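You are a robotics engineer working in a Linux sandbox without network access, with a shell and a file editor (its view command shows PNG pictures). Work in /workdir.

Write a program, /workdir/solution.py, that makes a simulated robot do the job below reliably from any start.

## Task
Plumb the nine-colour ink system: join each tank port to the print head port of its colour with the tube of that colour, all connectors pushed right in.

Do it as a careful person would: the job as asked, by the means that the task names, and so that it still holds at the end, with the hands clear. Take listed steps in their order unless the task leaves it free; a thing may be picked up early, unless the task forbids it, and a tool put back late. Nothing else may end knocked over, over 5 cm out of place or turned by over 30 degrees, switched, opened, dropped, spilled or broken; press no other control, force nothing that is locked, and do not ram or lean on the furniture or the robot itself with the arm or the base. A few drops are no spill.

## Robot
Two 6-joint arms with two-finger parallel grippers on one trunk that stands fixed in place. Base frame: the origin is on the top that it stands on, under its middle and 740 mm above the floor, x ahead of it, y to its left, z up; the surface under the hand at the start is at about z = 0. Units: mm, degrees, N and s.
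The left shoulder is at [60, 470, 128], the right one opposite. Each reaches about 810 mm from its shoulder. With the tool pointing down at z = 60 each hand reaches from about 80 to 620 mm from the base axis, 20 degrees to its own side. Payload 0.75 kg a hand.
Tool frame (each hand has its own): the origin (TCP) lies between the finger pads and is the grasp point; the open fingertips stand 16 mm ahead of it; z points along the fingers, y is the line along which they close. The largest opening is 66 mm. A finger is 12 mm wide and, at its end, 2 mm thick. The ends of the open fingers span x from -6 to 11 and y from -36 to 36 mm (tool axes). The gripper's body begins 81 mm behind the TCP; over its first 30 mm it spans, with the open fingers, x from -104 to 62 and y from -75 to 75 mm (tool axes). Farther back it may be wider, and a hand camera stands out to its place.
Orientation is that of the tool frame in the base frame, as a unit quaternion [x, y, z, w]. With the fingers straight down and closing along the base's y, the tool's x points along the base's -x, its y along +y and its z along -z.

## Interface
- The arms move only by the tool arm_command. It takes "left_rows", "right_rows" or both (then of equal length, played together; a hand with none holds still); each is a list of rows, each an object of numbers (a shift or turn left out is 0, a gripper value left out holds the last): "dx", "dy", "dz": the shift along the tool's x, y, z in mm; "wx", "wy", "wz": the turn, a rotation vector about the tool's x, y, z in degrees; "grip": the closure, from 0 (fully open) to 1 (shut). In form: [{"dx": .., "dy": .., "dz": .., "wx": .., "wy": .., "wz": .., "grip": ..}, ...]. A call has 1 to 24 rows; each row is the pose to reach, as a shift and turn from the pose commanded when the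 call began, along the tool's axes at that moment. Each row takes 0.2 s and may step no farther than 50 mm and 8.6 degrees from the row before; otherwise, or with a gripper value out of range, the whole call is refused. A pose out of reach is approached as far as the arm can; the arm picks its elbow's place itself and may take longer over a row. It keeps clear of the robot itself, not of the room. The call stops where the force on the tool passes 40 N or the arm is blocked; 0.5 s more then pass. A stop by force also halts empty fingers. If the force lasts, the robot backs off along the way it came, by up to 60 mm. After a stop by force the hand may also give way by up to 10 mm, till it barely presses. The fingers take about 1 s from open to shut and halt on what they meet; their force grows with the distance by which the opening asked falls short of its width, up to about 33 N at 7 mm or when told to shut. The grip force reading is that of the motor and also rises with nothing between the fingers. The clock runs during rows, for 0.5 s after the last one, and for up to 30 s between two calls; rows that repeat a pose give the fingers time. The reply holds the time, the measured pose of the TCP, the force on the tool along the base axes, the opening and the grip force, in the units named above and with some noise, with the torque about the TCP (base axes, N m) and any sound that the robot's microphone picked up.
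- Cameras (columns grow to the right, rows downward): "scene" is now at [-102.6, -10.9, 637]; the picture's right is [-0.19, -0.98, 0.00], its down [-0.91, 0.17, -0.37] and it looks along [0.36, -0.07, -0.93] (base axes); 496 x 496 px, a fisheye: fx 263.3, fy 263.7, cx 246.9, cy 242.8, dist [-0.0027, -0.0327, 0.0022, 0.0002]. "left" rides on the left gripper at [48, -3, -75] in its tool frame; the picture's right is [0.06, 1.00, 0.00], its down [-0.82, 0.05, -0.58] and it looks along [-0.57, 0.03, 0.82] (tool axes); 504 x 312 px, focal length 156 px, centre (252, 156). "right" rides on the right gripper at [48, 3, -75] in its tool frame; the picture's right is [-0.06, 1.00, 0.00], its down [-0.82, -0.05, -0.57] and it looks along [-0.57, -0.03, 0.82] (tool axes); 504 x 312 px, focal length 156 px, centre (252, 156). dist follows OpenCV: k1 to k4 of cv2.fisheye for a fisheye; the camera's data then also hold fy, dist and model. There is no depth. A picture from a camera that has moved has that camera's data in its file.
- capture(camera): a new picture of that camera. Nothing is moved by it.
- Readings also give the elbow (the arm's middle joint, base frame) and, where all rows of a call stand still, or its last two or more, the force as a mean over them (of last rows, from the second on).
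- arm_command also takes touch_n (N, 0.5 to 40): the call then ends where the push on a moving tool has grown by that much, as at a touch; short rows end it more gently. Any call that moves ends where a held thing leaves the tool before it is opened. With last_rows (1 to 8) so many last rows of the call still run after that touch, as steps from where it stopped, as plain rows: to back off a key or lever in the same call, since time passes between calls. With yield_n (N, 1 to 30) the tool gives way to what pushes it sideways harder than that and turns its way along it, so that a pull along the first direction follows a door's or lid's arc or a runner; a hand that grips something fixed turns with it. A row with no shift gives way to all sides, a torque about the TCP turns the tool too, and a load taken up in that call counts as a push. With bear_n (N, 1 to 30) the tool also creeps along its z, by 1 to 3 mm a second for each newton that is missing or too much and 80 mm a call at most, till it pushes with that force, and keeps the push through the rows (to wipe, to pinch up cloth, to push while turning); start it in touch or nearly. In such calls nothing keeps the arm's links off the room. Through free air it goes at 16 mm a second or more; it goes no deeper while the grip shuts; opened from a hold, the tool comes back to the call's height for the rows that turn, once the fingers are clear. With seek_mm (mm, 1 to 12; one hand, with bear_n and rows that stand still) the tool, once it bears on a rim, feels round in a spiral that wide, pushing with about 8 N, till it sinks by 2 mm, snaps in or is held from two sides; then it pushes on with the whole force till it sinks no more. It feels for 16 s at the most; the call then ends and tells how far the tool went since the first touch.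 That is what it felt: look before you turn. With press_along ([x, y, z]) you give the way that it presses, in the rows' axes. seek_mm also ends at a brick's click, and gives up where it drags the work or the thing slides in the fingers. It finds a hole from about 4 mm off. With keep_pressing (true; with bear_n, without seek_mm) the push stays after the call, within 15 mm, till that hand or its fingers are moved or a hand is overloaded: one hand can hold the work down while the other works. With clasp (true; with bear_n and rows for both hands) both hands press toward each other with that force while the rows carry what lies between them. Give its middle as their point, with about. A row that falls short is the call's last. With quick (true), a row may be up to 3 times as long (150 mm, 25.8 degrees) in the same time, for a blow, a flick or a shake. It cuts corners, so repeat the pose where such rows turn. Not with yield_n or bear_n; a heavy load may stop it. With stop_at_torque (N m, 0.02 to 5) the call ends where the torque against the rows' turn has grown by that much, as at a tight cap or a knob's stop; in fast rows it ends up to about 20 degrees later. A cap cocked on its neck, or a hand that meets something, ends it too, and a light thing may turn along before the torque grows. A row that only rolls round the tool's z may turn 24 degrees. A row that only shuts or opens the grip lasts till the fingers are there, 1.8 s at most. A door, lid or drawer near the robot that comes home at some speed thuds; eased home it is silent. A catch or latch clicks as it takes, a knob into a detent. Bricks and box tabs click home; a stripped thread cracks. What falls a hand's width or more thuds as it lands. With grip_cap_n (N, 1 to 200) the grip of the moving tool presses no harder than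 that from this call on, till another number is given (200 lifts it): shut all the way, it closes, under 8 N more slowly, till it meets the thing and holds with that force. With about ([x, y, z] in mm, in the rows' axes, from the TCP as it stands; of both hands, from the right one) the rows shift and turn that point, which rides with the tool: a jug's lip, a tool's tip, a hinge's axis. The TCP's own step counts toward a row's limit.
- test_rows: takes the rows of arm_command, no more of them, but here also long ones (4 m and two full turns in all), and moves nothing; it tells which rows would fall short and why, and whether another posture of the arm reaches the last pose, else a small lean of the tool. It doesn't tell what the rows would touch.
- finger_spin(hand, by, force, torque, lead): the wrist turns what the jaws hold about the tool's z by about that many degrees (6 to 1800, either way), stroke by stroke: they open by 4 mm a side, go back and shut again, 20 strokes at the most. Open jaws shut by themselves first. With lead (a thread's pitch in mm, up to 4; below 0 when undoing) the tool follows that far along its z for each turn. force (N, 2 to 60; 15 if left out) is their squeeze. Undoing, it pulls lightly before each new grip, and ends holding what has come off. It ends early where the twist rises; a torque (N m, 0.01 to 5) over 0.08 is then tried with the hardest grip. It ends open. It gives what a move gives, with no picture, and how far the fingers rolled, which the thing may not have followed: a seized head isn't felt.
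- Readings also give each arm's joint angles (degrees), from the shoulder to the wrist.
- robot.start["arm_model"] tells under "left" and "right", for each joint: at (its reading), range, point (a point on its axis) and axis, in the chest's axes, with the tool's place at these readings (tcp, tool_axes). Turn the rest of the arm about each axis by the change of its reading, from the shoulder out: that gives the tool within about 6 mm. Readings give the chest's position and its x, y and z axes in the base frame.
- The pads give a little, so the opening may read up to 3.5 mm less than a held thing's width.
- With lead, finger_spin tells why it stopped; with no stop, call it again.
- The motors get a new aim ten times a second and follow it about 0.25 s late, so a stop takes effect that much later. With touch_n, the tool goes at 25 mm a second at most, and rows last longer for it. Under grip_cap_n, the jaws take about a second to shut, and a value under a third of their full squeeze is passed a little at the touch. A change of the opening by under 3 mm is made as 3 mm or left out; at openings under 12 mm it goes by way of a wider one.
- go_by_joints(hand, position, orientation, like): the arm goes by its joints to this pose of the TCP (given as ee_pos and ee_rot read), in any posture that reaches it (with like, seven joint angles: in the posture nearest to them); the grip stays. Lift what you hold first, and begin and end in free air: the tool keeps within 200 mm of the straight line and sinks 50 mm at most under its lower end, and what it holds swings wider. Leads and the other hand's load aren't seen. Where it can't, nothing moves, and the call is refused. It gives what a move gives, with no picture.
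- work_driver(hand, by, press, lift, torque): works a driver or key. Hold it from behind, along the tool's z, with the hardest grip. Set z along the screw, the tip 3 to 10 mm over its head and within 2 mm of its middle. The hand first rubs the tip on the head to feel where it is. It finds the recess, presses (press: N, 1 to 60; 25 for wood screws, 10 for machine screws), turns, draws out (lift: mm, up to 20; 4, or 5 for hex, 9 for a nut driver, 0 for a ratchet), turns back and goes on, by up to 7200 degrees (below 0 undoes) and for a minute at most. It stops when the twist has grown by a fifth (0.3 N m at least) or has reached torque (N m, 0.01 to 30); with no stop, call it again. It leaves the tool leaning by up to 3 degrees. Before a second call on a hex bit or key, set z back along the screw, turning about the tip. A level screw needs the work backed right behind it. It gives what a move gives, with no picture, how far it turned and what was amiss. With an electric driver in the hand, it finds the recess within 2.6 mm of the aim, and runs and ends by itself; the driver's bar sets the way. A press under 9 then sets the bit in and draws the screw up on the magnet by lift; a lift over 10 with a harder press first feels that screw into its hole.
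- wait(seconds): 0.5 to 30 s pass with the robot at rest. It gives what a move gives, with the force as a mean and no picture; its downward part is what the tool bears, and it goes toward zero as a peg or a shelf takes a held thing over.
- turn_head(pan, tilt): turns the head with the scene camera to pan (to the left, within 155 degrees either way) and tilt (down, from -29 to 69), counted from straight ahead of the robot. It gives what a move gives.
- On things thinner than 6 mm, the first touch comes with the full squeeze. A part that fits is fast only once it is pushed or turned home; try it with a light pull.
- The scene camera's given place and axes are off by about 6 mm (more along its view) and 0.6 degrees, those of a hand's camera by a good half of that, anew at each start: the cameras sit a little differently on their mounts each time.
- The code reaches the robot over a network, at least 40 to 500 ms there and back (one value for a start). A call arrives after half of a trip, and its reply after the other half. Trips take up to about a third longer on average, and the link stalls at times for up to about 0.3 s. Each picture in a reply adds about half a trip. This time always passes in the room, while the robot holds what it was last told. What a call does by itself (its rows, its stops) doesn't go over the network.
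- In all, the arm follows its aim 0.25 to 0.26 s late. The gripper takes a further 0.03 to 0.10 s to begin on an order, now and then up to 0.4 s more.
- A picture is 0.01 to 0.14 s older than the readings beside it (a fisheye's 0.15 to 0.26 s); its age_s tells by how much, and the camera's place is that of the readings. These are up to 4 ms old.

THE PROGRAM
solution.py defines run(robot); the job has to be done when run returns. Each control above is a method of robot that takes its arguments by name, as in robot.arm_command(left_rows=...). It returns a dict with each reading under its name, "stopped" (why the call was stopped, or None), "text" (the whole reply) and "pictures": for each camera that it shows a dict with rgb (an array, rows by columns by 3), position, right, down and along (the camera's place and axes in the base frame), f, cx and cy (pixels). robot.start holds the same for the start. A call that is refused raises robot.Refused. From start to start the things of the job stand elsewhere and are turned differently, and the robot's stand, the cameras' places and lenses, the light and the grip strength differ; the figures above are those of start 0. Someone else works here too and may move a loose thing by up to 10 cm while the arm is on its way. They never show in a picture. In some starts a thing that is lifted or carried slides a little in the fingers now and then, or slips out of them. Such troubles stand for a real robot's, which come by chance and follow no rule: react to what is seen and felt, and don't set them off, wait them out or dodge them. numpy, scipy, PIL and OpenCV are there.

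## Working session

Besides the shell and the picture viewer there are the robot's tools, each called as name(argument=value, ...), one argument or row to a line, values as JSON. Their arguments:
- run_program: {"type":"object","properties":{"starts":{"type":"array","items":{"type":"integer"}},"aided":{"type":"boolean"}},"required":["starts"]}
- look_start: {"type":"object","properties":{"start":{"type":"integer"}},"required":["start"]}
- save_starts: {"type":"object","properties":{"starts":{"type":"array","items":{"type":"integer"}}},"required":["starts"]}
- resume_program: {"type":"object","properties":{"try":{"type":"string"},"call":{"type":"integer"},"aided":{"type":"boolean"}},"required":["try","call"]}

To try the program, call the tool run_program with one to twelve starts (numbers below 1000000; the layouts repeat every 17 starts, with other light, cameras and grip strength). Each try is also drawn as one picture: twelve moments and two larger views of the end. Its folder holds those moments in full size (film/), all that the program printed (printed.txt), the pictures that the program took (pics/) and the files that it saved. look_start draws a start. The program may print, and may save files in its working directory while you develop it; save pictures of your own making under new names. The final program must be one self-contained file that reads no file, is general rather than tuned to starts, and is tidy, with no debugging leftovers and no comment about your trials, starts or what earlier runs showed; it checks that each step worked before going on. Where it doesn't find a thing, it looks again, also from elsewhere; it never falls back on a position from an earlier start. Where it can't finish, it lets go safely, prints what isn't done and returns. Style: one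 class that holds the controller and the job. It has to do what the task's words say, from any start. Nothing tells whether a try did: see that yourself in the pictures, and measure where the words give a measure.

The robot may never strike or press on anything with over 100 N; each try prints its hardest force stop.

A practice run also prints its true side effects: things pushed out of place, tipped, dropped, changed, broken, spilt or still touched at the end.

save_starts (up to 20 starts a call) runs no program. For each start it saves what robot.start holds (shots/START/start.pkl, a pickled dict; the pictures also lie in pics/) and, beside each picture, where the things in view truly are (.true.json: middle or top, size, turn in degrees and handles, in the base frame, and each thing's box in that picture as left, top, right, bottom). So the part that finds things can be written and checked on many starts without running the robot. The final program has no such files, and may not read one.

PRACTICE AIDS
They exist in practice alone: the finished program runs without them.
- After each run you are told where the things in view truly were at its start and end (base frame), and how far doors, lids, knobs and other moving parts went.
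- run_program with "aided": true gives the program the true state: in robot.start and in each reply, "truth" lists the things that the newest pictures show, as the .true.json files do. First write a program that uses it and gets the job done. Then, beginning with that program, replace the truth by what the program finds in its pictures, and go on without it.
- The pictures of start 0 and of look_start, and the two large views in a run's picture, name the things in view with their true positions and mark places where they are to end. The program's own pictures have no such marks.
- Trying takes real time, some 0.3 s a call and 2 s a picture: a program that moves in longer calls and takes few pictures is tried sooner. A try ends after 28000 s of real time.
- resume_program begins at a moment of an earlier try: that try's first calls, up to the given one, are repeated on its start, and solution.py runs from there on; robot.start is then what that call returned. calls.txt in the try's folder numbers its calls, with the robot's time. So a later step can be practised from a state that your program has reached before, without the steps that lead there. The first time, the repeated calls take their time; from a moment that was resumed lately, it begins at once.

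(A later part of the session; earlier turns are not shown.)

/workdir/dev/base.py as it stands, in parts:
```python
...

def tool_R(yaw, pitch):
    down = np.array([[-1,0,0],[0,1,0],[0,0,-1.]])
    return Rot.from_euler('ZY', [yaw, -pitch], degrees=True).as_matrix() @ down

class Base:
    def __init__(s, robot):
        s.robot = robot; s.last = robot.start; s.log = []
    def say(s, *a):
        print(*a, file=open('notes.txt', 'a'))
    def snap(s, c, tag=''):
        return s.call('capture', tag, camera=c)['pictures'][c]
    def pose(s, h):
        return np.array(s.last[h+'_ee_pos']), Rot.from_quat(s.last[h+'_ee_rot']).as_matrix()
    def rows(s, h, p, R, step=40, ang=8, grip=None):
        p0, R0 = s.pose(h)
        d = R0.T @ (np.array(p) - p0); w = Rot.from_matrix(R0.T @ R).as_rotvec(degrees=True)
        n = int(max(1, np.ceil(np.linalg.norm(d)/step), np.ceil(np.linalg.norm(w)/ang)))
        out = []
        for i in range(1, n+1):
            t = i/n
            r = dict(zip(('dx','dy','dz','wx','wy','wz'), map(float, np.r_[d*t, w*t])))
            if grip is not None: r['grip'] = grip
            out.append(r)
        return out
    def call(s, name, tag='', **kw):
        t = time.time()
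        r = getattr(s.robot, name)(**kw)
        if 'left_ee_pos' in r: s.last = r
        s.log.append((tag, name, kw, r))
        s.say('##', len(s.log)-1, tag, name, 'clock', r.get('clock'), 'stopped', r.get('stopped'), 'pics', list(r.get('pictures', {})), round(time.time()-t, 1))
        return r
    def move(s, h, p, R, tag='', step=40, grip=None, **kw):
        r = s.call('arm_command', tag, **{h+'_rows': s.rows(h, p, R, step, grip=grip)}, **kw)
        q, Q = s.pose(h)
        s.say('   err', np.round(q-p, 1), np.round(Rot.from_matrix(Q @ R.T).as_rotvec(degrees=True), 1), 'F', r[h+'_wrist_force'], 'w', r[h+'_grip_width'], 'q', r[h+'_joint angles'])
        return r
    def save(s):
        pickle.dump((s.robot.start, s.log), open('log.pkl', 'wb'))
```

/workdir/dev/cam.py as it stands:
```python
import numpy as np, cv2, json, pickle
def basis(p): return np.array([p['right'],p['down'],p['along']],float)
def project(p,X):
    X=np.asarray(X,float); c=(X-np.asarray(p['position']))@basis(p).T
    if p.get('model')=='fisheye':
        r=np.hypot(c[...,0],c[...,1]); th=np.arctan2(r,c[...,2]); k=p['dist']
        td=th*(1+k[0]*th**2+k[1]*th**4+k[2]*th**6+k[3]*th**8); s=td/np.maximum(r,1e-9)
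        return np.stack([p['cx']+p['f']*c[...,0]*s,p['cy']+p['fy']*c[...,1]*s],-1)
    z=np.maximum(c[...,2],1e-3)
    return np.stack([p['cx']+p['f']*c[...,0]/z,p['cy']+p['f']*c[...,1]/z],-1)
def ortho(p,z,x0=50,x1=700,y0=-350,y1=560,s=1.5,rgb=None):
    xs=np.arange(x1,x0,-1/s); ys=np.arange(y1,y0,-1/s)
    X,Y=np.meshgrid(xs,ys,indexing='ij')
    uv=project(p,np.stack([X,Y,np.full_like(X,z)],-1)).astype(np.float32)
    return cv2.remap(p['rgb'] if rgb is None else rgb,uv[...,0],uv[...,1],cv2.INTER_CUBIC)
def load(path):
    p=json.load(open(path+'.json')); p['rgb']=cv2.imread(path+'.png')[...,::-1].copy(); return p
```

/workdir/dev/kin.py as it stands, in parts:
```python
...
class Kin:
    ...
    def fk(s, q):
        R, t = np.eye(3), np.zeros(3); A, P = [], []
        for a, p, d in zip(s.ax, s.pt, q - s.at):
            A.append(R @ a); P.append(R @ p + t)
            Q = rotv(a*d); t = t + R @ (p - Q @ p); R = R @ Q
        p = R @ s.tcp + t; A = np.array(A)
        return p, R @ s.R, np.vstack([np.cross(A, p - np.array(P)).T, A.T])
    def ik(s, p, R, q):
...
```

View /workdir/pics/a.png

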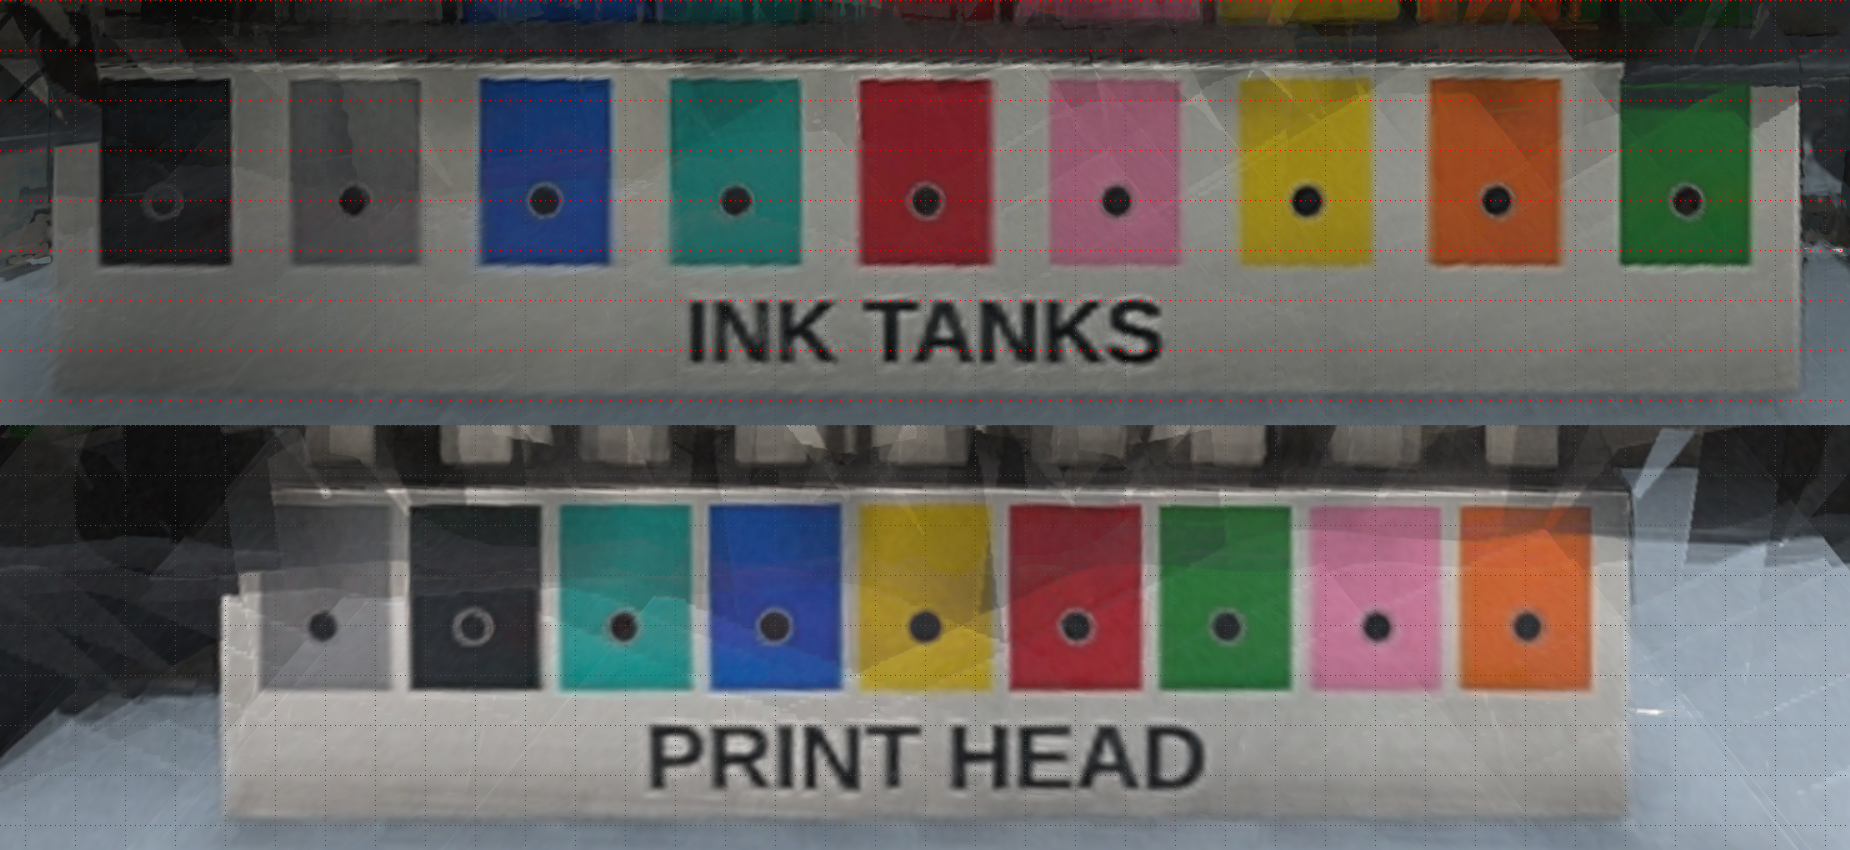

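```bash
cd /workdir; python3 - <<'E'
import sys; sys.path.insert(0,'dev')
from cam import *
import pickle
from scipy.spatial.transform import Rotation as Rot
st,log=pickle.load(open('runs/005_start0/log.pkl','rb'))
V=[];last=None
for tag,n,kw,r in log:
    if n!='capture': last=r
    else: V.append((kw['camera'],r['pictures'][kw['camera']],last))
out=[]
for k in (0,3,4,7):
    h,p,l=V[k]; t=np.array(l[h+'_ee_pos']); R=Rot.from_quat(l[h+'_ee_rot']).as_matrix(); w=l[h+'_grip_width']
    s=6; im=cv2.resize(p['rgb'][110:200,170:335],None,fx=s,fy=s,interpolation=cv2.INTER_CUBIC); im=(255*(im/255.)**0.5).astype(np.uint8)
    for x in (-1,11):
        for sg in (-1,1):
            uv=project(p,t+R@[x,sg*w/2,16]); cv2.circle(im,tuple(int(v) for v in ((uv-[170,110])+.5)*s),3,(255,0,0),-1)
    out.append(im[::-1,::-1])
cv2.imwrite('pics/a.png',np.vstack([np.hstack(out[:2]),np.hstack(out[2:])])[...,::-1])
E
```

```text
(no output)
```

View /workdir/pics/a.png

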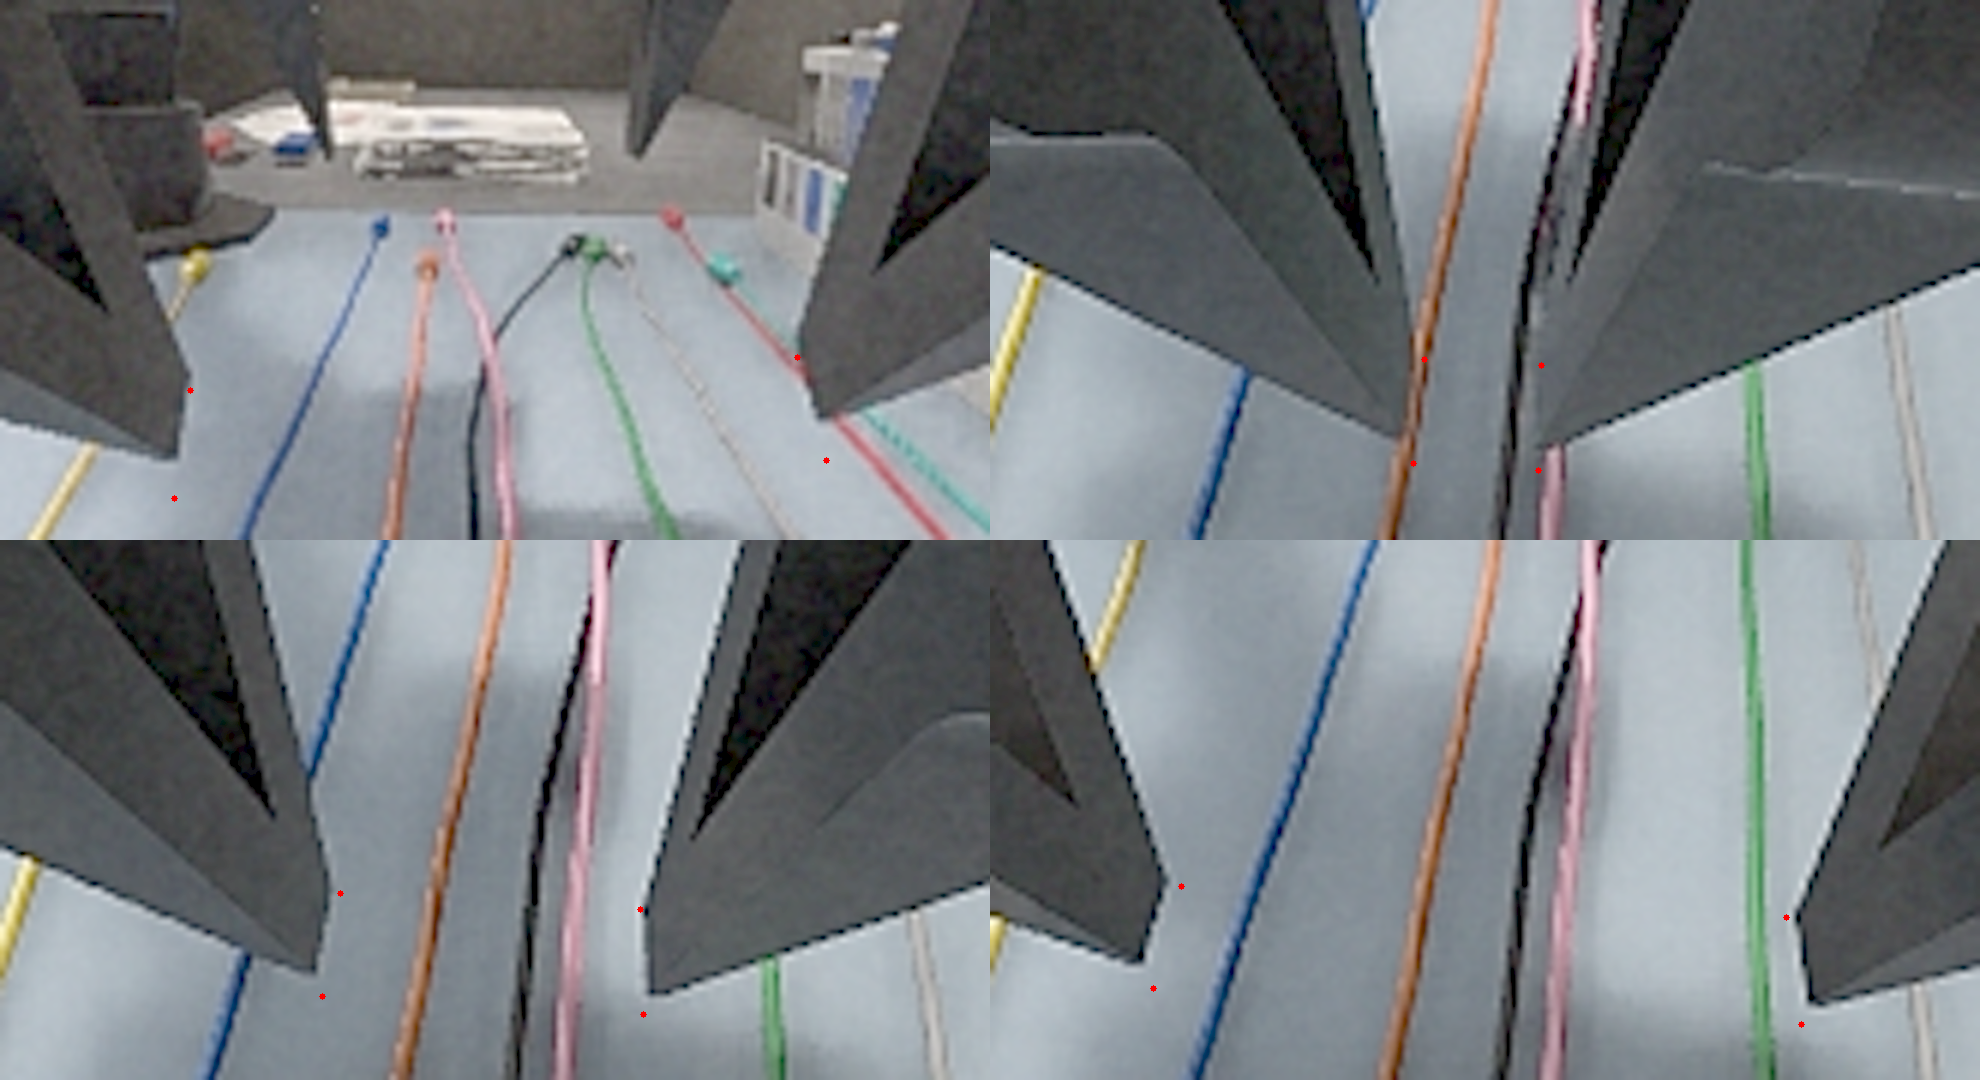

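```bash
cd /workdir; python3 - <<'E'
s=open('dev/base.py').read()
s=s.replace("def tool_R(yaw, pitch):","def tool_R(yaw, pitch, roll=0):").replace("Rot.from_euler('ZY', [yaw, -pitch], degrees=True)","Rot.from_euler('ZXY', [yaw, roll, -pitch], degrees=True)")
s=s.replace("s.log = []\n","s.log = []\n        s.cmd = {h: s.pose(h) for h in ('left', 'right')}\n")
s=s.replace("        p0, R0 = s.pose(h)\n        d =","        p0, R0 = s.cmd[h]; s.cmd[h] = (np.array(p, float), R)\n        d =")
s=s.replace("s.log.append((tag, name, kw, r))","s.log.append((tag, name, kw, dict(r, cmd=dict(s.cmd))))")
open('dev/base.py','w').write(s)
E
cat dev/base.py > solution.py; cat >> solution.py <<'E'

def run(robot):
    b = Base(robot)
    try:
        b.move('left', [250, 480, 300], tool_R(0, 0))
        b.call('turn_head', pan=15, tilt=50); b.call('wait', seconds=0.5); b.snap('scene')
        L = [([300,300,130],0,22,0),([440,400,75],0,22,0),([450,200,60],0,22,0),([430,330,70],45,20,0),([430,260,70],-40,20,0),([440,260,80],0,22,-25),
             ([420,260,50],85,20,-15),([430,400,70],90,20,-15),([330,400,70],90,20,0),([300,260,60],65,20,0),([220,380,70],90,20,0),([240,380,160],90,5,0),([200,200,60],45,5,0),([250, 480, 300],0,0,0)]
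        Rr = [([300,-200,200],0,22,0),([300,-100,130],0,22,0),([440,-170,75],0,22,0),([450,20,60],0,22,20),([430,-110,70],-45,20,0),([430,-70,70],40,20,0),
             ([400,-60,50],-80,15,25),([430,-160,70],-90,20,20),([330,-160,70],-90,20,0),([300,-40,60],-65,20,0),([200,-160,70],-90,20,0),([240,-160,160],-90,5,0),([200,-50,60],-30,5,0)]
        for h, P in (('left', L), ('right', Rr)):
            for k, (p, y, a, r) in enumerate(P):
                b.move(h, p, tool_R(y, a, r)); b.snap(h)
                if k == 12:
                    b.call('arm_command', **{h+'_rows': [dict(grip=0.7)]}); b.snap(h); b.call('arm_command', **{h+'_rows': [dict(grip=0.)]})
    finally:
        b.save()
E
```

```text
(no output)
```

run_program(
  starts=[0,2,4,7,8,10,12,14],
)

```text
start 0: the program ran to its end; ended at 81 s after 64 calls; force stops 0; side effects: none; picture: runs/006_start0/film.png
truly, at the start (base frame, mm): yellow ink tube middle [183.0, 65.0, 3.0]; yellow tube connector middle [150.0, 356.0, 6.0], turned 6.0 degrees; yellow tube connector middle [215.0, -226.0, 6.0], turned 6.0 degrees; blue ink tube middle [237.0, 171.0, 3.0]; blue tube connector middle [241.0, 464.0, 6.0], turned -1.0 degrees; blue tube connector middle [233.0, -122.0, 6.0], turned -1.0 degrees; orange ink tube middle [278.0, 75.0, 3.0]; orange tube connector middle [276.0, 368.0, 6.0], turned 0.0 degrees; orange tube connector middle [279.0, -218.0, 6.0], turned 0.0 degrees; black ink tube middle [310.0, 134.0, 3.0]; black tube connector middle [366.0, 418.0, 6.0], turned -22.0 degrees; black tube connector middle [300.0, -158.0, 6.0], turned 0.0 degrees; pink ink tube middle [306.0, 186.0, 3.0]; pink tube connector middle [283.0, 478.0, 6.0], turned 5.0 degrees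; pink tube connector middle [318.0, -107.0, 6.0], turned 2.0 degrees; green ink tube middle [357.0, 117.0, 3.0]
truly, at the end (base frame, mm): yellow ink tube middle [183.0, 65.0, 3.0]; yellow tube connector middle [150.0, 356.0, 6.0], turned 6.0 degrees; yellow tube connector middle [215.0, -226.0, 6.0], turned 6.0 degrees; blue ink tube middle [237.0, 171.0, 3.0]; blue tube connector middle [241.0, 464.0, 6.0], turned -1.0 degrees; blue tube connector middle [233.0, -122.0, 6.0], turned -1.0 degrees; orange ink tube middle [278.0, 75.0, 3.0]; orange tube connector middle [276.0, 368.0, 6.0], turned 0.0 degrees; orange tube connector middle [279.0, -218.0, 6.0], turned 0.0 degrees; black ink tube middle [310.0, 134.0, 3.0]; black tube connector middle [366.0, 418.0, 6.0], turned -22.0 degrees; black tube connector middle [300.0, -158.0, 6.0], turned 0.0 degrees; pink ink tube middle [306.0, 186.0, 3.0]; pink tube connector middle [283.0, 478.0, 6.0], turned 5.0 degrees; pink tube connector middle [318.0, -107.0, 6.0], turned 2.0 degrees; green ink tube middle [357.0, 117.0, 3.0]

start 2: the program ran to its end; ended at 61 s after 64 calls; force stops 0; side effects: none; picture: runs/006_start2/film.png
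truly, at the start (base frame, mm): yellow ink tube middle [158.0, 102.0, 3.0]; yellow tube connector middle [207.0, 391.0, 6.0], turned -10.0 degrees; yellow tube connector middle [110.0, -187.0, 6.0], turned -9.0 degrees; blue ink tube middle [223.0, 199.0, 3.0]; blue tube connector middle [255.0, 478.0, 6.0], turned -18.0 degrees; blue tube connector middle [279.0, -82.0, 6.0], turned 12.0 degrees; orange ink tube middle [250.0, 75.0, 3.0]; orange tube connector middle [277.0, 365.0, 6.0], turned 3.0 degrees; orange tube connector middle [236.0, -215.0, 6.0], turned 1.0 degrees; black ink tube middle [267.0, 206.0, 4.0]; black tube connector middle [217.0, 493.0, 7.0], turned -1.0 degrees; black tube connector middle [298.0, -82.0, 6.0], turned -4.0 degrees; pink ink tube middle [350.0, 187.0, 3.0]; pink tube connector middle [360.0, 480.0, 6.0], turned -2.0 degrees; pink tube connector middle [340.0, -106.0, 6.0], turned -2.0 degrees; green ink tube middle [326.0, 106.0, 3.0]
truly, at the end (base frame, mm): yellow ink tube middle [158.0, 102.0, 3.0]; yellow tube connector middle [207.0, 391.0, 6.0], turned -10.0 degrees; yellow tube connector middle [110.0, -187.0, 6.0], turned -9.0 degrees; blue ink tube middle [223.0, 199.0, 3.0]; blue tube connector middle [255.0, 478.0, 6.0], turned -18.0 degrees; blue tube connector middle [279.0, -82.0, 6.0], turned 12.0 degrees; orange ink tube middle [250.0, 75.0, 3.0]; orange tube connector middle [277.0, 365.0, 6.0], turned 3.0 degrees; orange tube connector middle [236.0, -215.0, 6.0], turned 1.0 degrees; black ink tube middle [267.0, 206.0, 4.0]; black tube connector middle [217.0, 493.0, 7.0], turned -1.0 degrees; black tube connector middle [298.0, -82.0, 6.0], turned -4.0 degrees; pink ink tube middle [350.0, 187.0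, 3.0]; pink tube connector middle [360.0, 480.0, 6.0], turned -2.0 degrees; pink tube connector middle [340.0, -106.0, 6.0], turned -2.0 degrees; green ink tube middle [326.0, 106.0, 3.0]

start 4: the program ran to its end; ended at 70 s after 64 calls; force stops 0; side effects: none; picture: runs/006_start4/film.png
truly, at the start (base frame, mm): yellow ink tube middle [236.0, 188.0, 3.0]; yellow tube connector middle [286.0, 476.0, 6.0], turned -9.0 degrees; yellow tube connector middle [172.0, -97.0, 6.0], turned -14.0 degrees; blue ink tube middle [236.0, 116.0, 3.0]; blue tube connector middle [207.0, 405.0, 6.0], turned 8.0 degrees; blue tube connector middle [231.0, -175.0, 6.0], turned 0.0 degrees; orange ink tube middle [268.0, 109.0, 4.0]; orange tube connector middle [268.0, 402.0, 10.0], turned 3.0 degrees; orange tube connector middle [270.0, -183.0, 7.0], turned 0.0 degrees; black ink tube middle [272.0, 180.0, 3.0]; black tube connector middle [240.0, 471.0, 6.0], turned 4.0 degrees; black tube connector middle [295.0, -111.0, 6.0], turned 1.0 degrees; pink ink tube middle [330.0, 108.0, 3.0]; pink tube connector middle [330.0, 401.0, 6.0], turned 0.0 degrees; pink tube connector middle [330.0, -185.0, 6.0], turned 0.0 degrees; green ink tube middle [355.0, 170.0, 3.0]
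truly, at the end (base frame, mm): yellow ink tube middle [236.0, 188.0, 3.0]; yellow tube connector middle [286.0, 476.0, 6.0], turned -9.0 degrees; yellow tube connector middle [172.0, -97.0, 6.0], turned -14.0 degrees; blue ink tube middle [236.0, 116.0, 3.0]; blue tube connector middle [207.0, 405.0, 6.0], turned 8.0 degrees; blue tube connector middle [231.0, -175.0, 6.0], turned 0.0 degrees; orange ink tube middle [268.0, 109.0, 4.0]; orange tube connector middle [268.0, 402.0, 10.0], turned 3.0 degrees; orange tube connector middle [270.0, -183.0, 7.0], turned 0.0 degrees; black ink tube middle [272.0, 180.0, 3.0]; black tube connector middle [240.0, 471.0, 6.0], turned 4.0 degrees; black tube connector middle [295.0, -111.0, 6.0], turned 1.0 degrees; pink ink tube middle [330.0, 108.0, 3.0]; pink tube connector middle [330.0, 401.0, 6.0], turned 0.0 degrees; pink tube connector middle [330.0, -185.0, 6.0], turned 0.0 degrees; green ink tube middle [355.0, 170.0, 3.0]

start 7: the program ran to its end; ended at 65 s after 64 calls; force stops 0; side effects: none; picture: runs/006_start7/film.png
truly, at the start (base frame, mm): yellow ink tube middle [260.0, 81.0, 3.0]; yellow tube connector middle [215.0, 371.0, 7.0], turned -172.0 degrees; yellow tube connector middle [316.0, -206.0, 7.0], turned 10.0 degrees; blue ink tube middle [188.0, 205.0, 3.0]; blue tube connector middle [214.0, 496.0, 7.0], turned -1.0 degrees; blue tube connector middle [157.0, -87.0, 6.0], turned -6.0 degrees; orange ink tube middle [228.0, 262.0, 3.0]; orange tube connector middle [279.0, 550.0, 6.0], turned -8.0 degrees; orange tube connector middle [175.0, -27.0, 6.0], turned -10.0 degrees; black ink tube middle [265.0, 202.0, 4.0]; black tube connector middle [197.0, 480.0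, 7.0], turned 22.0 degrees; black tube connector middle [252.0, -86.0, 7.0], turned -26.0 degrees; pink ink tube middle [321.0, 167.0, 3.0]; pink tube connector middle [316.0, 460.0, 6.0], turned 1.0 degrees; pink tube connector middle [327.0, -126.0, 6.0], turned 1.0 degrees; green ink tube middle [406.0, 93.0, 3.0]
truly, at the end (base frame, mm): yellow ink tube middle [260.0, 81.0, 3.0]; yellow tube connector middle [215.0, 371.0, 7.0], turned -172.0 degrees; yellow tube connector middle [316.0, -206.0, 7.0], turned 10.0 degrees; blue ink tube middle [188.0, 205.0, 3.0]; blue tube connector middle [214.0, 496.0, 7.0], turned -1.0 degrees; blue tube connector middle [157.0, -87.0, 6.0], turned -6.0 degrees; orange ink tube middle [228.0, 262.0, 3.0]; orange tube connector middle [279.0, 550.0, 6.0], turned -8.0 degrees; orange tube connector middle [175.0, -27.0, 6.0], turned -10.0 degrees; black ink tube middle [265.0, 202.0, 4.0]; black tube connector middle [197.0, 480.0, 7.0], turned 22.0 degrees; black tube connector middle [252.0, -86.0, 7.0], turned -26.0 degrees; pink ink tube middle [321.0, 167.0, 3.0]; pink tube connector middle [316.0, 460.0, 6.0], turned 1.0 degrees; pink tube connector middle [327.0, -126.0, 6.0], turned 1.0 degrees; green ink tube middle [406.0, 93.0, 3.0]

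start 8: the program ran to its end; ended at 66 s after 64 calls; force stops 0; side effects: none; picture: runs/006_start8/film.png
truly, at the start (base frame, mm): yellow ink tube middle [195.0, 44.0, 3.0]; yellow tube connector middle [163.0, 336.0, 6.0], turned 6.0 degrees; yellow tube connector middle [227.0, -247.0, 6.0], turned 7.0 degrees; blue ink tube middle [233.0, 132.0, 3.0]; blue tube connector middle [235.0, -161.0, 6.0], turned 0.0 degrees; orange ink tube middle [295.0, 19.0, 3.0]; orange tube connector middle [275.0, 312.0, 6.0], turned 4.0 degrees; orange tube connector middle [317.0, -273.0, 6.0], turned 3.0 degrees; black ink tube middle [282.0, 196.0, 3.0]; black tube connector middle [282.0, 487.0, 6.0], turned 2.0 degrees; black tube connector middle [221.0, -82.0, 7.0], turned -30.0 degrees; pink ink tube middle [297.0, 75.0, 6.0]; pink tube connector middle [250.0, 352.0, 8.0], turned 20.0 degrees; pink tube connector middle [235.0, -203.0, 7.0], turned -23.0 degrees; green ink tube middle [347.0, 181.0, 3.0]; green tube connector middle [324.0, 473.0, 6.0], turned 4.0 degrees
truly, at the end (base frame, mm): yellow ink tube middle [195.0, 44.0, 3.0]; yellow tube connector middle [163.0, 336.0, 6.0], turned 6.0 degrees; yellow tube connector middle [227.0, -247.0, 6.0], turned 7.0 degrees; blue ink tube middle [233.0, 132.0, 3.0]; blue tube connector middle [232.0, 425.0, 6.0], turned 0.0 degrees; blue tube connector middle [235.0, -161.0, 6.0], turned 0.0 degrees; orange ink tube middle [295.0, 19.0, 3.0]; orange tube connector middle [275.0, 312.0, 6.0], turned 4.0 degrees; orange tube connector middle [317.0, -273.0, 6.0], turned 3.0 degrees; black ink tube middle [282.0, 196.0, 3.0]; black tube connector middle [282.0, 487.0, 6.0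], turned 2.0 degrees; black tube connector middle [221.0, -82.0, 7.0], turned -30.0 degrees; pink ink tube middle [297.0, 75.0, 6.0]; pink tube connector middle [250.0, 352.0, 8.0], turned 20.0 degrees; pink tube connector middle [235.0, -203.0, 7.0], turned -23.0 degrees; green ink tube middle [347.0, 181.0, 3.0]

start 10: the program ran to its end; ended at 63 s after 64 calls; force stops 0; side effects: none; picture: runs/006_start10/film.png
truly, at the start (base frame, mm): yellow ink tube middle [141.0, 191.0, 3.0]; yellow tube connector middle [202.0, 478.0, 6.0], turned -12.0 degrees; yellow tube connector middle [80.0, -95.0, 6.0], turned -12.0 degrees; blue ink tube middle [206.0, 197.0, 3.0]; blue tube connector middle [169.0, -94.0, 6.0], turned -7.0 degrees; orange ink tube middle [257.0, 75.0, 3.0]; orange tube connector middle [274.0, 367.0, 6.0], turned -3.0 degrees; orange tube connector middle [241.0, -218.0, 6.0], turned -3.0 degrees; black ink tube middle [287.0, 140.0, 3.0]; black tube connector middle [284.0, 433.0, 6.0], turned 0.0 degrees; black tube connector middle [289.0, -153.0, 6.0], turned 0.0 degrees; pink ink tube middle [306.0, 68.0, 4.0]; pink tube connector middle [221.0, 341.0, 10.0], turned 32.0 degrees; pink tube connector middle [323.0, -222.0, 6.0], turned 0.0 degrees; green ink tube middle [360.0, 205.0, 3.0]; green tube connector middle [349.0, 497.0, 6.0], turned 1.0 degrees
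truly, at the end (base frame, mm): yellow ink tube middle [141.0, 191.0, 3.0]; yellow tube connector middle [202.0, 478.0, 6.0], turned -12.0 degrees; yellow tube connector middle [80.0, -95.0, 6.0], turned -12.0 degrees; blue ink tube middle [206.0, 197.0, 3.0]; blue tube connector middle [242.0, 488.0, 6.0], turned -7.0 degrees; blue tube connector middle [169.0, -94.0, 6.0], turned -7.0 degrees; orange ink tube middle [257.0, 75.0, 3.0]; orange tube connector middle [274.0, 367.0, 6.0], turned -3.0 degrees; orange tube connector middle [241.0, -218.0, 6.0], turned -3.0 degrees; black ink tube middle [287.0, 140.0, 3.0]; black tube connector middle [284.0, 433.0, 6.0], turned 0.0 degrees; black tube connector middle [289.0, -153.0, 6.0], turned 0.0 degrees; pink ink tube middle [306.0, 68.0, 4.0]; pink tube connector middle [221.0, 341.0, 10.0], turned 32.0 degrees; pink tube connector middle [323.0, -222.0, 6.0], turned 0.0 degrees; green ink tube middle [360.0, 205.0, 3.0]

start 12: the program ran to its end; ended at 90 s after 64 calls; force stops 0; side effects: none; picture: runs/006_start12/film.png
truly, at the start (base frame, mm): yellow ink tube middle [188.0, 69.0, 3.0]; yellow tube connector middle [230.0, -219.0, 6.0], turned 9.0 degrees; blue ink tube middle [226.0, 181.0, 3.0]; blue tube connector middle [273.0, 467.0, 6.0], turned -12.0 degrees; blue tube connector middle [155.0, -99.0, 6.0], turned -7.0 degrees; orange ink tube middle [261.0, 93.0, 3.0]; orange tube connector middle [256.0, 385.0, 11.0], turned 12.0 degrees; orange tube connector middle [265.0, -200.0, 6.0], turned 1.0 degrees; black ink tube middle [349.0, 24.0, 3.0]; black tube connector middle [308.0, 314.0, 7.0], turned 4.0 degrees; black tube connector middle [387.0, -267.0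, 6.0], turned 8.0 degrees; pink ink tube middle [316.0, 112.0, 3.0]; pink tube connector middle [327.0, 404.0, 6.0], turned 2.0 degrees; pink tube connector middle [309.0, -180.0, 6.0], turned -2.0 degrees; green ink tube middle [411.0, 208.0, 5.0]; green tube connector middle [369.0, -69.0, 6.0], turned 12.0 degrees
truly, at the end (base frame, mm): yellow ink tube middle [188.0, 69.0, 3.0]; yellow tube connector middle [172.0, 361.0, 6.0], turned 6.0 degrees; yellow tube connector middle [230.0, -219.0, 6.0], turned 9.0 degrees; blue ink tube middle [226.0, 181.0, 3.0]; blue tube connector middle [273.0, 467.0, 6.0], turned -12.0 degrees; blue tube connector middle [155.0, -99.0, 6.0], turned -7.0 degrees; orange ink tube middle [261.0, 93.0, 3.0]; orange tube connector middle [256.0, 385.0, 11.0], turned 12.0 degrees; orange tube connector middle [265.0, -200.0, 6.0], turned 1.0 degrees; black ink tube middle [349.0, 24.0, 3.0]; black tube connector middle [308.0, 314.0, 7.0], turned 4.0 degrees; black tube connector middle [387.0, -267.0, 6.0], turned 8.0 degrees; pink ink tube middle [316.0, 112.0, 3.0]; pink tube connector middle [327.0, 404.0, 6.0], turned 2.0 degrees; pink tube connector middle [309.0, -180.0, 6.0], turned -2.0 degrees; green ink tube middle [411.0, 208.0, 5.0]

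start 14: the program ran to its end; ended at 63 s after 64 calls; force stops 0; side effects: none; picture: runs/006_start14/film.png
truly, at the start (base frame, mm): yellow ink tube middle [224.0, 32.0, 3.0]; yellow tube connector middle [166.0, 318.0, 7.0], turned 11.0 degrees; yellow tube connector middle [293.0, -252.0, 6.0], turned 12.0 degrees; blue ink tube middle [182.0, 142.0, 3.0]; blue tube connector middle [187.0, 435.0, 6.0], turned 0.0 degrees; blue tube connector middle [178.0, -151.0, 7.0], turned 0.0 degrees; orange ink tube middle [236.0, 121.0, 4.0]; orange tube connector middle [255.0, 410.0, 6.0], turned -1.0 degrees; orange tube connector middle [136.0, -138.0, 7.0], turned -56.0 degrees; black ink tube middle [308.0, 172.0, 3.0]; black tube connector middle [304.0, 465.0, 6.0], turned 1.0 degrees; black tube connector middle [311.0, -121.0, 6.0], turned 1.0 degrees; pink ink tube middle [346.0, 34.0, 3.0]; pink tube connector middle [320.0, 326.0, 6.0], turned 6.0 degrees; pink tube connector middle [384.0, -256.0, 6.0], turned 6.0 degrees; green ink tube middle [376.0, 85.0, 3.0]
truly, at the end (base frame, mm): yellow ink tube middle [224.0, 32.0, 3.0]; yellow tube connector middle [166.0, 318.0, 7.0], turned 11.0 degrees; yellow tube connector middle [293.0, -252.0, 6.0], turned 12.0 degrees; blue ink tube middle [182.0, 142.0, 3.0]; blue tube connector middle [187.0, 435.0, 6.0], turned 0.0 degrees; blue tube connector middle [178.0, -151.0, 7.0], turned 0.0 degrees; orange ink tube middle [236.0, 121.0, 4.0]; orange tube connector middle [255.0, 410.0, 6.0], turned -1.0 degrees; orange tube connector middle [136.0, -138.0, 7.0], turned -56.0 degrees; black ink tube middle [308.0, 172.0, 3.0]; black tube connector middle [304.0, 465.0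, 6.0], turned 1.0 degrees; black tube connector middle [311.0, -121.0, 6.0], turned 1.0 degrees; pink ink tube middle [346.0, 34.0, 3.0]; pink tube connector middle [320.0, 326.0, 6.0], turned 6.0 degrees; pink tube connector middle [384.0, -256.0, 6.0], turned 6.0 degrees; green ink tube middle [376.0, 85.0, 3.0]
```

```bash
cd /workdir; ls -d runs/*; ls -l --time-style=full-iso runs/*/log.pkl; cat $(ls -d runs/*|tail -1)/notes.txt | grep -v '^##' | cut -c1-200; df -h . | tail -1
```

```text
runs/002_start0
runs/003_start0
runs/004_start0
runs/005_start0
runs/006_start0
runs/006_start10
runs/006_start12
runs/006_start14
runs/006_start2
runs/006_start4
runs/006_start7
runs/006_start8
-rw-r--r-- 1 agent agent  2229144 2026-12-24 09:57:02.284867227 +0000 runs/002_start0/log.pkl
-rw-r--r-- 1 agent agent  6490452 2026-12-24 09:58:02.732864512 +0000 runs/003_start0/log.pkl
-rw-r--r-- 1 agent agent  4831160 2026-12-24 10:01:19.772855663 +0000 runs/004_start0/log.pkl
-rw-r--r-- 1 agent agent 17551242 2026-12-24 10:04:50.540846198 +0000 runs/005_start0/log.pkl
-rw-r--r-- 1 agent agent 16205729 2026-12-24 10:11:46.692827509 +0000 runs/006_start0/log.pkl
-rw-r--r-- 1 agent agent 16205573 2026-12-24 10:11:07.740829258 +0000 runs/006_start10/log.pkl
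-rw-r--r-- 1 agent agent 16205757 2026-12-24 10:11:33.772828089 +0000 runs/006_start12/log.pkl
-rw-r--r-- 1 agent agent 16205773 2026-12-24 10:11:09.756829168 +0000 runs/006_start14/log.pkl
-rw-r--r-- 1 agent agent 16205724 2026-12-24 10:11:06.020829336 +0000 runs/006_start2/log.pkl
-rw-r--r-- 1 agent agent 16205537 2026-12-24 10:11:49.560827380 +0000 runs/006_start4/log.pkl
-rw-r--r-- 1 agent agent 16205750 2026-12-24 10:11:39.976827811 +0000 runs/006_start7/log.pkl
-rw-r--r-- 1 agent agent 16205547 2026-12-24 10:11:38.072827896 +0000 runs/006_start8/log.pkl
   err [ 5.5 -1.8 -0.8] [ 0.  -0.2 -0.2] F [4.0, -0.1, 3.1] w 65.9 q [-2.4, -29.2, 0.0, 103.7, 0.0, 105.3, -2.7]
   err [-0.2  0.3  5.5] [ 0.  -0.3  0.4] F [-0.3, -0.2, 2.9] w 65.9 q [46.1, -19.2, 0.0, 130.9, -19.8, 54.3, 56.0]
   err [-4.6 -1.2  1. ] [ 0.4  0.3 -0.2] F [-4.8, 0.6, 0.8] w 65.9 q [13.5, 0.2, 0.0, 123.5, -9.0, 35.6, 19.5]
   err [0.3 3.5 0.1] [ 0.2 -0.1  0. ] F [-3.3, 4.1, -1.3] w 65.9 q [40.3, 18.6, 0.0, 101.0, -20.4, 45.1, 52.8]
   err [ 1.8 -1.5 -8.9] [ 0.8  0.8 -0.5] F [5.8, -2.5, -2.6] w 65.9 q [30.5, 12.6, 0.0, 109.3, -23.8, 56.1, 87.8]
   err [-1.4  1.4 -1.4] [ 0.5 -0.1 -0.2] F [-5.3, 2.3, -0.8] w 65.9 q [27.8, 8.5, 0.0, 113.6, 6.0, 38.8, -16.5]
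   err [ 0.2 -0.1 -9.2] [ 1.   0.9 -0.4] F [5.9, -3.0, -0.9] w 65.9 q [23.5, 6.8, 0.0, 119.4, 26.7, 27.0, 6.8]
   err [1.  2.8 1. ] [ 0.4 -0.4 -0.4] F [-3.5, 5.3, 0.5] w 65.9 q [41.7, 19.2, 0.0, 103.1, -29.1, 61.4, 143.9]
   err [-0.1 -2.4 -6.4] [0.7 1.  0.3] F [5.8, -3.2, -1.2] w 65.9 q [23.8, 9.4, 0.0, 115.0, -30.1, 55.5, 133.7]
   err [ 3.7  0.1 -3.5] [ 0.7 -0.   0.2] F [5.2, -2.2, -2.6] w 65.9 q [27.1, 0.7, 0.0, 124.7, -20.1, 65.8, 127.4]
   err [0.7 3.3 1.4] [ 0.  -0.5  0.6] F [-3.9, 4.0, 0.2] w 65.9 q [51.9, 6.8, 0.0, 117.8, -19.8, 66.0, 127.4]
   err [ 3.4 -3.  -1.3] [ 0.4 -0.3 -0.5] F [2.8, -3.5, -1.5] w 65.9 q [45.2, -13.5, 0.0, 139.9, -15.7, 68.8, 142.3]
   err [-0.3 -0.3 -5.6] [ 1.   0.5 -0.2] F [1.5, -1.1, -3.5] w 65.9 q [31.4, -26.2, 0.0, 129.8, -4.9, 80.0, 122.1]
   err [2.4 6.4 1.1] [ 0.9 -0.2  0.6] F [-1.8, 3.9, -0.1] w 65.9 q [65.2, -0.1, 0.0, 124.3, -6.2, 58.4, 114.1]
   err [-1.9  0.2 -2.1] [ 0.1 -0.5 -0.1] F [-2.9, 0.2, -4.5] w 65.9 q [-3.0, -30.7, 0.0, 105.0, -0.1, 105.3, -3.1]
   err [ 0.8 -5.2 -1.9] [-0.7  0.3 -0.1] F [-3.1, -4.0, -3.0] w 65.9 q [58.0, -7.6, 0.0, 107.1, -19.8, 70.4, 63.0]
   err [ 0.1 -6.1 -4. ] [-0.9  0.1 -0.1] F [-3.6, -6.0, -0.5] w 65.9 q [65.7, 11.7, 0.0, 97.4, -22.5, 64.2, 74.2]
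   err [-2.8 -3.4 -1.5] [-0.8  0.3 -0.2] F [-6.4, -4.8, 0.7] w 65.9 q [44.6, 19.5, 0.0, 96.6, -20.4, 50.4, 55.7]
   err [ 0.  -6.2 -5.6] [-1.6 -0.1  0.2] F [-6.5, -7.5, -0.4] w 65.9 q [53.4, 41.0, 0.0, 65.5, -10.0, 46.5, 62.0]
   err [ -1.1  -0.1 -20.8] [-1.6  1.   0.4] F [4.3, 5.8, -2.4] w 65.9 q [51.9, 39.6, 0.0, 66.8, -20.4, 78.6, 101.1]
   err [ -0.9  -2.4 -19.1] [-2.   1.1 -0.1] F [4.7, 5.3, -0.7] w 65.9 q [48.4, 30.8, 0.0, 81.5, -4.3, 50.2, 10.6]
   err [ 1.5 -3.2 -2.5] [-0.9 -0.1  0.3] F [-4.5, -8.8, -0.1] w 65.9 q [60.5, 38.0, 0.0, 72.8, -31.4, 69.1, 154.8]
   err [  0.6   1.1 -15.5] [-1.2  0.4  0.3] F [6.2, 6.4, -1.3] w 65.9 q [51.2, 33.3, 0.0, 79.5, -29.3, 74.6, 154.0]
   err [  4.   -1.7 -13.8] [-1.9  0.  -0.3] F [5.2, 7.2, -2.2] w 65.9 q [54.4, 28.7, 0.0, 85.0, -12.5, 84.5, 147.8]
   err [ 1.9 -3.9 -4.4] [-0.9 -0.1 -0.4] F [-3.9, -10.0, 0.3] w 65.9 q [66.5, 41.6, 0.0, 62.0, -15.2, 90.8, 133.6]
   err [ 3.6 -1.6 -9.8] [-1.8 -0.1  0.3] F [2.4, 7.3, -0.9] w 65.9 q [69.5, 17.9, 0.0, 102.0, -7.7, 80.8, 161.9]
   err [ -0.4  -1.2 -14.3] [-2.5  0.2 -0.1] F [-0.1, -0.5, -4.4] w 65.9 q [61.6, 5.9, 0.0, 98.8, -3.3, 81.9, 152.3]
   err [ 2.3 -5.9 -3.2] [-1.  -0.1 -0.7] F [-1.0, -8.1, 0.3] w 65.9 q [73.4, 23.1, 0.0, 91.6, -5.6, 67.6, 106.3]
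/dev/vda        252G  1.7G   80G   3% /
```

```bash
cd /workdir; cat > dev/jid.py <<'E'
import sys,glob; sys.path.insert(0,'dev')
from kin import *
import pickle
np.set_printoptions(precision=2,suppress=True,linewidth=200)
for run in sorted(glob.glob('runs/006_*')):
    st,log=pickle.load(open(run+'/log.pkl','rb'))
    for h in ('left','right'):
        K=Kin(st,h); qp=K.at; D=[]
        for tag,n,kw,r in log:
            if n!='arm_command' or h+'_rows' not in kw: continue
            q0=np.radians(r[h+'_joint angles'])[K.k]
            q,_=K.ik(np.array(r[h+'_ee_pos']),Rot.from_quat(r[h+'_ee_rot']).as_matrix(),q0)
            qc,_=K.ik(*r['cmd'][h],q); J=K.fk(q)[2]
            tau=J.T@np.r_[np.array(r[h+'_wrist_force'])/1000,r[h+'_torque']]
            D.append((np.degrees(qc-q),np.degrees(q-qp),tau,J[2]/1000)); qp=q
        e,dq,tau,g=map(np.array,zip(*D))
        o=[]
        for j in range(6):
            m=abs(dq[:,j])>1.5
            A=np.c_[np.sign(dq[m,j]),np.ones(m.sum())]; c=np.linalg.lstsq(A,e[m,j],rcond=None)[0]
            k=np.polyfit(e[:,j],tau[:,j],1)
            o.append(f'{c[0]:.2f}{c[1]:+.2f}~{np.std(A@c-e[m,j]):.2f} k{-k[0]*57.3:.0f}')
        print(run[9:],h[0],' | '.join(o))
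        if run.endswith('14') and h=='right': print(np.c_[e,np.sign(dq),tau,g[:,1:3]])
E
python3 dev/jid.py
```

```text
start0 l 0.15+0.06~0.17 k31 | 0.63-0.06~0.55 k-0 | 0.50-0.17~0.23 k190 | 0.09-0.06~0.30 k-10 | 0.36+0.07~0.23 k51 | 0.15+0.16~0.29 k1
start0 r 0.18-0.05~0.09 k70 | 1.15-1.03~0.15 k-6 | 0.50-0.28~0.39 k188 | 0.19+0.64~0.16 k9 | 0.23-0.10~0.14 k165 | 0.28-0.12~0.18 k2
start10 l 0.26+0.02~0.23 k28 | 0.65-0.19~0.57 k-9 | 0.60-0.07~0.38 k129 | 0.11+0.40~0.33 k0 | 0.28-0.02~0.34 k-8 | 0.15-0.32~0.34 k2
start10 r 0.22-0.06~0.15 k95 | 1.10-1.09~0.24 k-3 | 0.35-0.14~0.47 k189 | 0.17+0.48~0.19 k14 | 0.27-0.19~0.19 k93 | 0.34-0.13~0.23 k0
start12 l 0.14+0.09~0.25 k59 | 0.72-0.01~0.58 k-4 | 0.44-0.19~0.30 k198 | 0.00-0.17~0.40 k-5 | 0.36+0.10~0.24 k53 | 0.29+0.24~0.51 k1
start12 r 0.24-0.11~0.16 k17 | 1.15-1.13~0.34 k3 | 0.32-0.08~0.50 k160 | 0.14+0.53~0.17 k6 | 0.24-0.19~0.22 k147 | 0.29-0.27~0.28 k2
start14 l 0.42-0.02~0.22 k17 | 0.80-0.12~0.63 k-1 | 0.49-0.15~0.33 k165 | 0.04+0.14~0.31 k-5 | 0.29+0.15~0.31 k21 | 0.20-0.14~0.40 k0
start14 r 0.30-0.06~0.20 k27 | 1.09-0.89~0.27 k-1 | 0.43-0.39~0.46 k143 | 0.24+0.51~0.23 k13 | 0.27-0.11~0.18 k63 | 0.30-0.21~0.29 k0
[[ 0.78  0.83 -0.98 -0.16 -0.25  0.84  1.    1.    1.   -1.   -1.    1.   -0.34  0.41  1.7   0.18  1.05 -0.01 -0.35 -0.33]
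 [-0.04  0.57 -1.4   0.34 -0.21 -0.05  1.    1.   -1.   -1.   -1.    1.   -0.22  0.58  1.96  0.33  1.22  0.01 -0.43 -0.31]
 [-0.47  0.11 -0.56  0.43 -0.51 -0.34 -1.    1.   -1.    1.   -1.   -1.   -0.32  0.06  1.98  0.13  1.42 -0.   -0.48 -0.32]
 [ 0.08 -0.2  -0.59  1.02 -0.3  -0.33  1.    1.   -1.    1.   -1.    1.   -0.12  0.78  2.37  0.02  1.61 -0.07 -0.62 -0.38]
 [-0.24 -2.11 -0.49  0.23  0.37  0.02 -1.   -1.    1.   -1.    1.    1.    0.18  0.55 -1.01 -0.02 -1.27 -0.03 -0.51 -0.27]
 [-0.3  -2.04  0.09  0.89 -0.68 -0.77 -1.   -1.    1.    1.   -1.   -1.    0.48  0.87 -0.86  0.1  -0.8  -0.01 -0.54 -0.34]
 [ 0.19  0.05 -0.91  0.69  0.43 -0.03  1.    1.   -1.   -1.    1.    1.   -0.95  0.16  1.9   0.12  1.39  0.01 -0.52 -0.29]
 [-0.26 -1.92  0.46  0.43 -0.02 -0.04 -1.   -1.    1.    1.    1.   -1.    0.77  0.38 -2.19 -0.17 -2.08  0.05 -0.47 -0.26]
 [ 0.39 -2.11  0.65  0.8   0.11 -0.22  1.   -1.    1.    1.    1.   -1.    0.13 -0.45 -2.71 -0.26 -1.93  0.04 -0.41 -0.22]
 [ 0.21  0.13 -0.7   0.17 -0.06 -0.48  1.    1.   -1.   -1.    1.   -1.   -0.31  1.11  2.73  0.3   1.77  0.01 -0.49 -0.24]
 [ 0.1  -2.01  0.49  0.81 -0.28  0.08  1.   -1.    1.    1.   -1.    1.    0.35  0.12 -1.94 -0.05 -1.31 -0.   -0.34 -0.19]
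 [-0.44 -1.74 -0.83  0.85  0.21 -0.74 -1.   -1.   -1.    1.    1.   -1.    0.07  1.23  0.97  0.   -0.18  0.01 -0.36 -0.27]
 [ 0.19 -0.09 -0.48  0.36 -0.44 -0.48  1.    1.   -1.   -1.   -1.   -1.   -0.18  0.59  2.36  0.05  1.57  0.02 -0.44 -0.27]
 [ 0.12 -0.17 -0.35  0.5  -0.13 -0.03  1.    1.   -1.   -1.   -1.   -1.    0.11 -0.06  1.22  0.04  1.06 -0.02 -0.44 -0.27]
 [ 0.07 -0.44 -0.01  0.61 -0.32 -0.11  1.    1.   -1.   -1.    1.    1.   -0.47  0.16  1.77 -0.02  1.13  0.03 -0.44 -0.27]]
start2 l 0.19+0.14~0.35 k19 | 0.62-0.01~0.64 k2 | 0.51-0.10~0.39 k138 | 0.08-0.12~0.24 k-5 | 0.30-0.01~0.34 k10 | 0.03+0.13~0.30 k2
start2 r 0.23-0.04~0.31 k-6 | 1.28-1.18~0.42 k-6 | 0.51-0.02~0.70 k127 | 0.19+0.60~0.15 k3 | 0.22-0.32~0.23 k73 | 0.20-0.14~0.39 k2
start4 l 0.20-0.08~0.14 k54 | 0.72+0.00~0.60 k0 | 0.51-0.07~0.33 k163 | 0.05+0.38~0.31 k-6 | 0.39-0.13~0.28 k33 | 0.21-0.20~0.31 k2
start4 r 0.18-0.05~0.14 k21 | 1.16-0.98~0.23 k3 | 0.15-0.35~0.47 k124 | 0.19+0.56~0.17 k27 | 0.48-0.05~0.20 k79 | 0.32-0.19~0.16 k1
start7 l 0.20+0.02~0.18 k26 | 0.75-0.14~0.52 k1 | 0.36+0.05~0.34 k171 | 0.05-0.18~0.26 k-2 | 0.24-0.08~0.30 k70 | 0.24+0.21~0.42 k2
start7 r 0.20-0.06~0.13 k32 | 1.23-1.00~0.29 k1 | 0.36-0.28~0.50 k161 | 0.20+0.52~0.18 k11 | 0.34-0.19~0.18 k109 | 0.34-0.24~0.17 k1
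start8 l 0.26-0.11~0.24 k34 | 0.67-0.21~0.60 k1 | 0.48-0.05~0.25 k158 | 0.11+0.53~0.27 k-5 | 0.45-0.11~0.31 k22 | 0.13-0.33~0.27 k0
start8 r 0.22+0.01~0.14 k47 | 1.06-1.04~0.19 k-10 | 0.43-0.22~0.33 k229 | 0.24+0.54~0.21 k17 | 0.23-0.07~0.22 k160 | 0.33-0.16~0.20 k1
```

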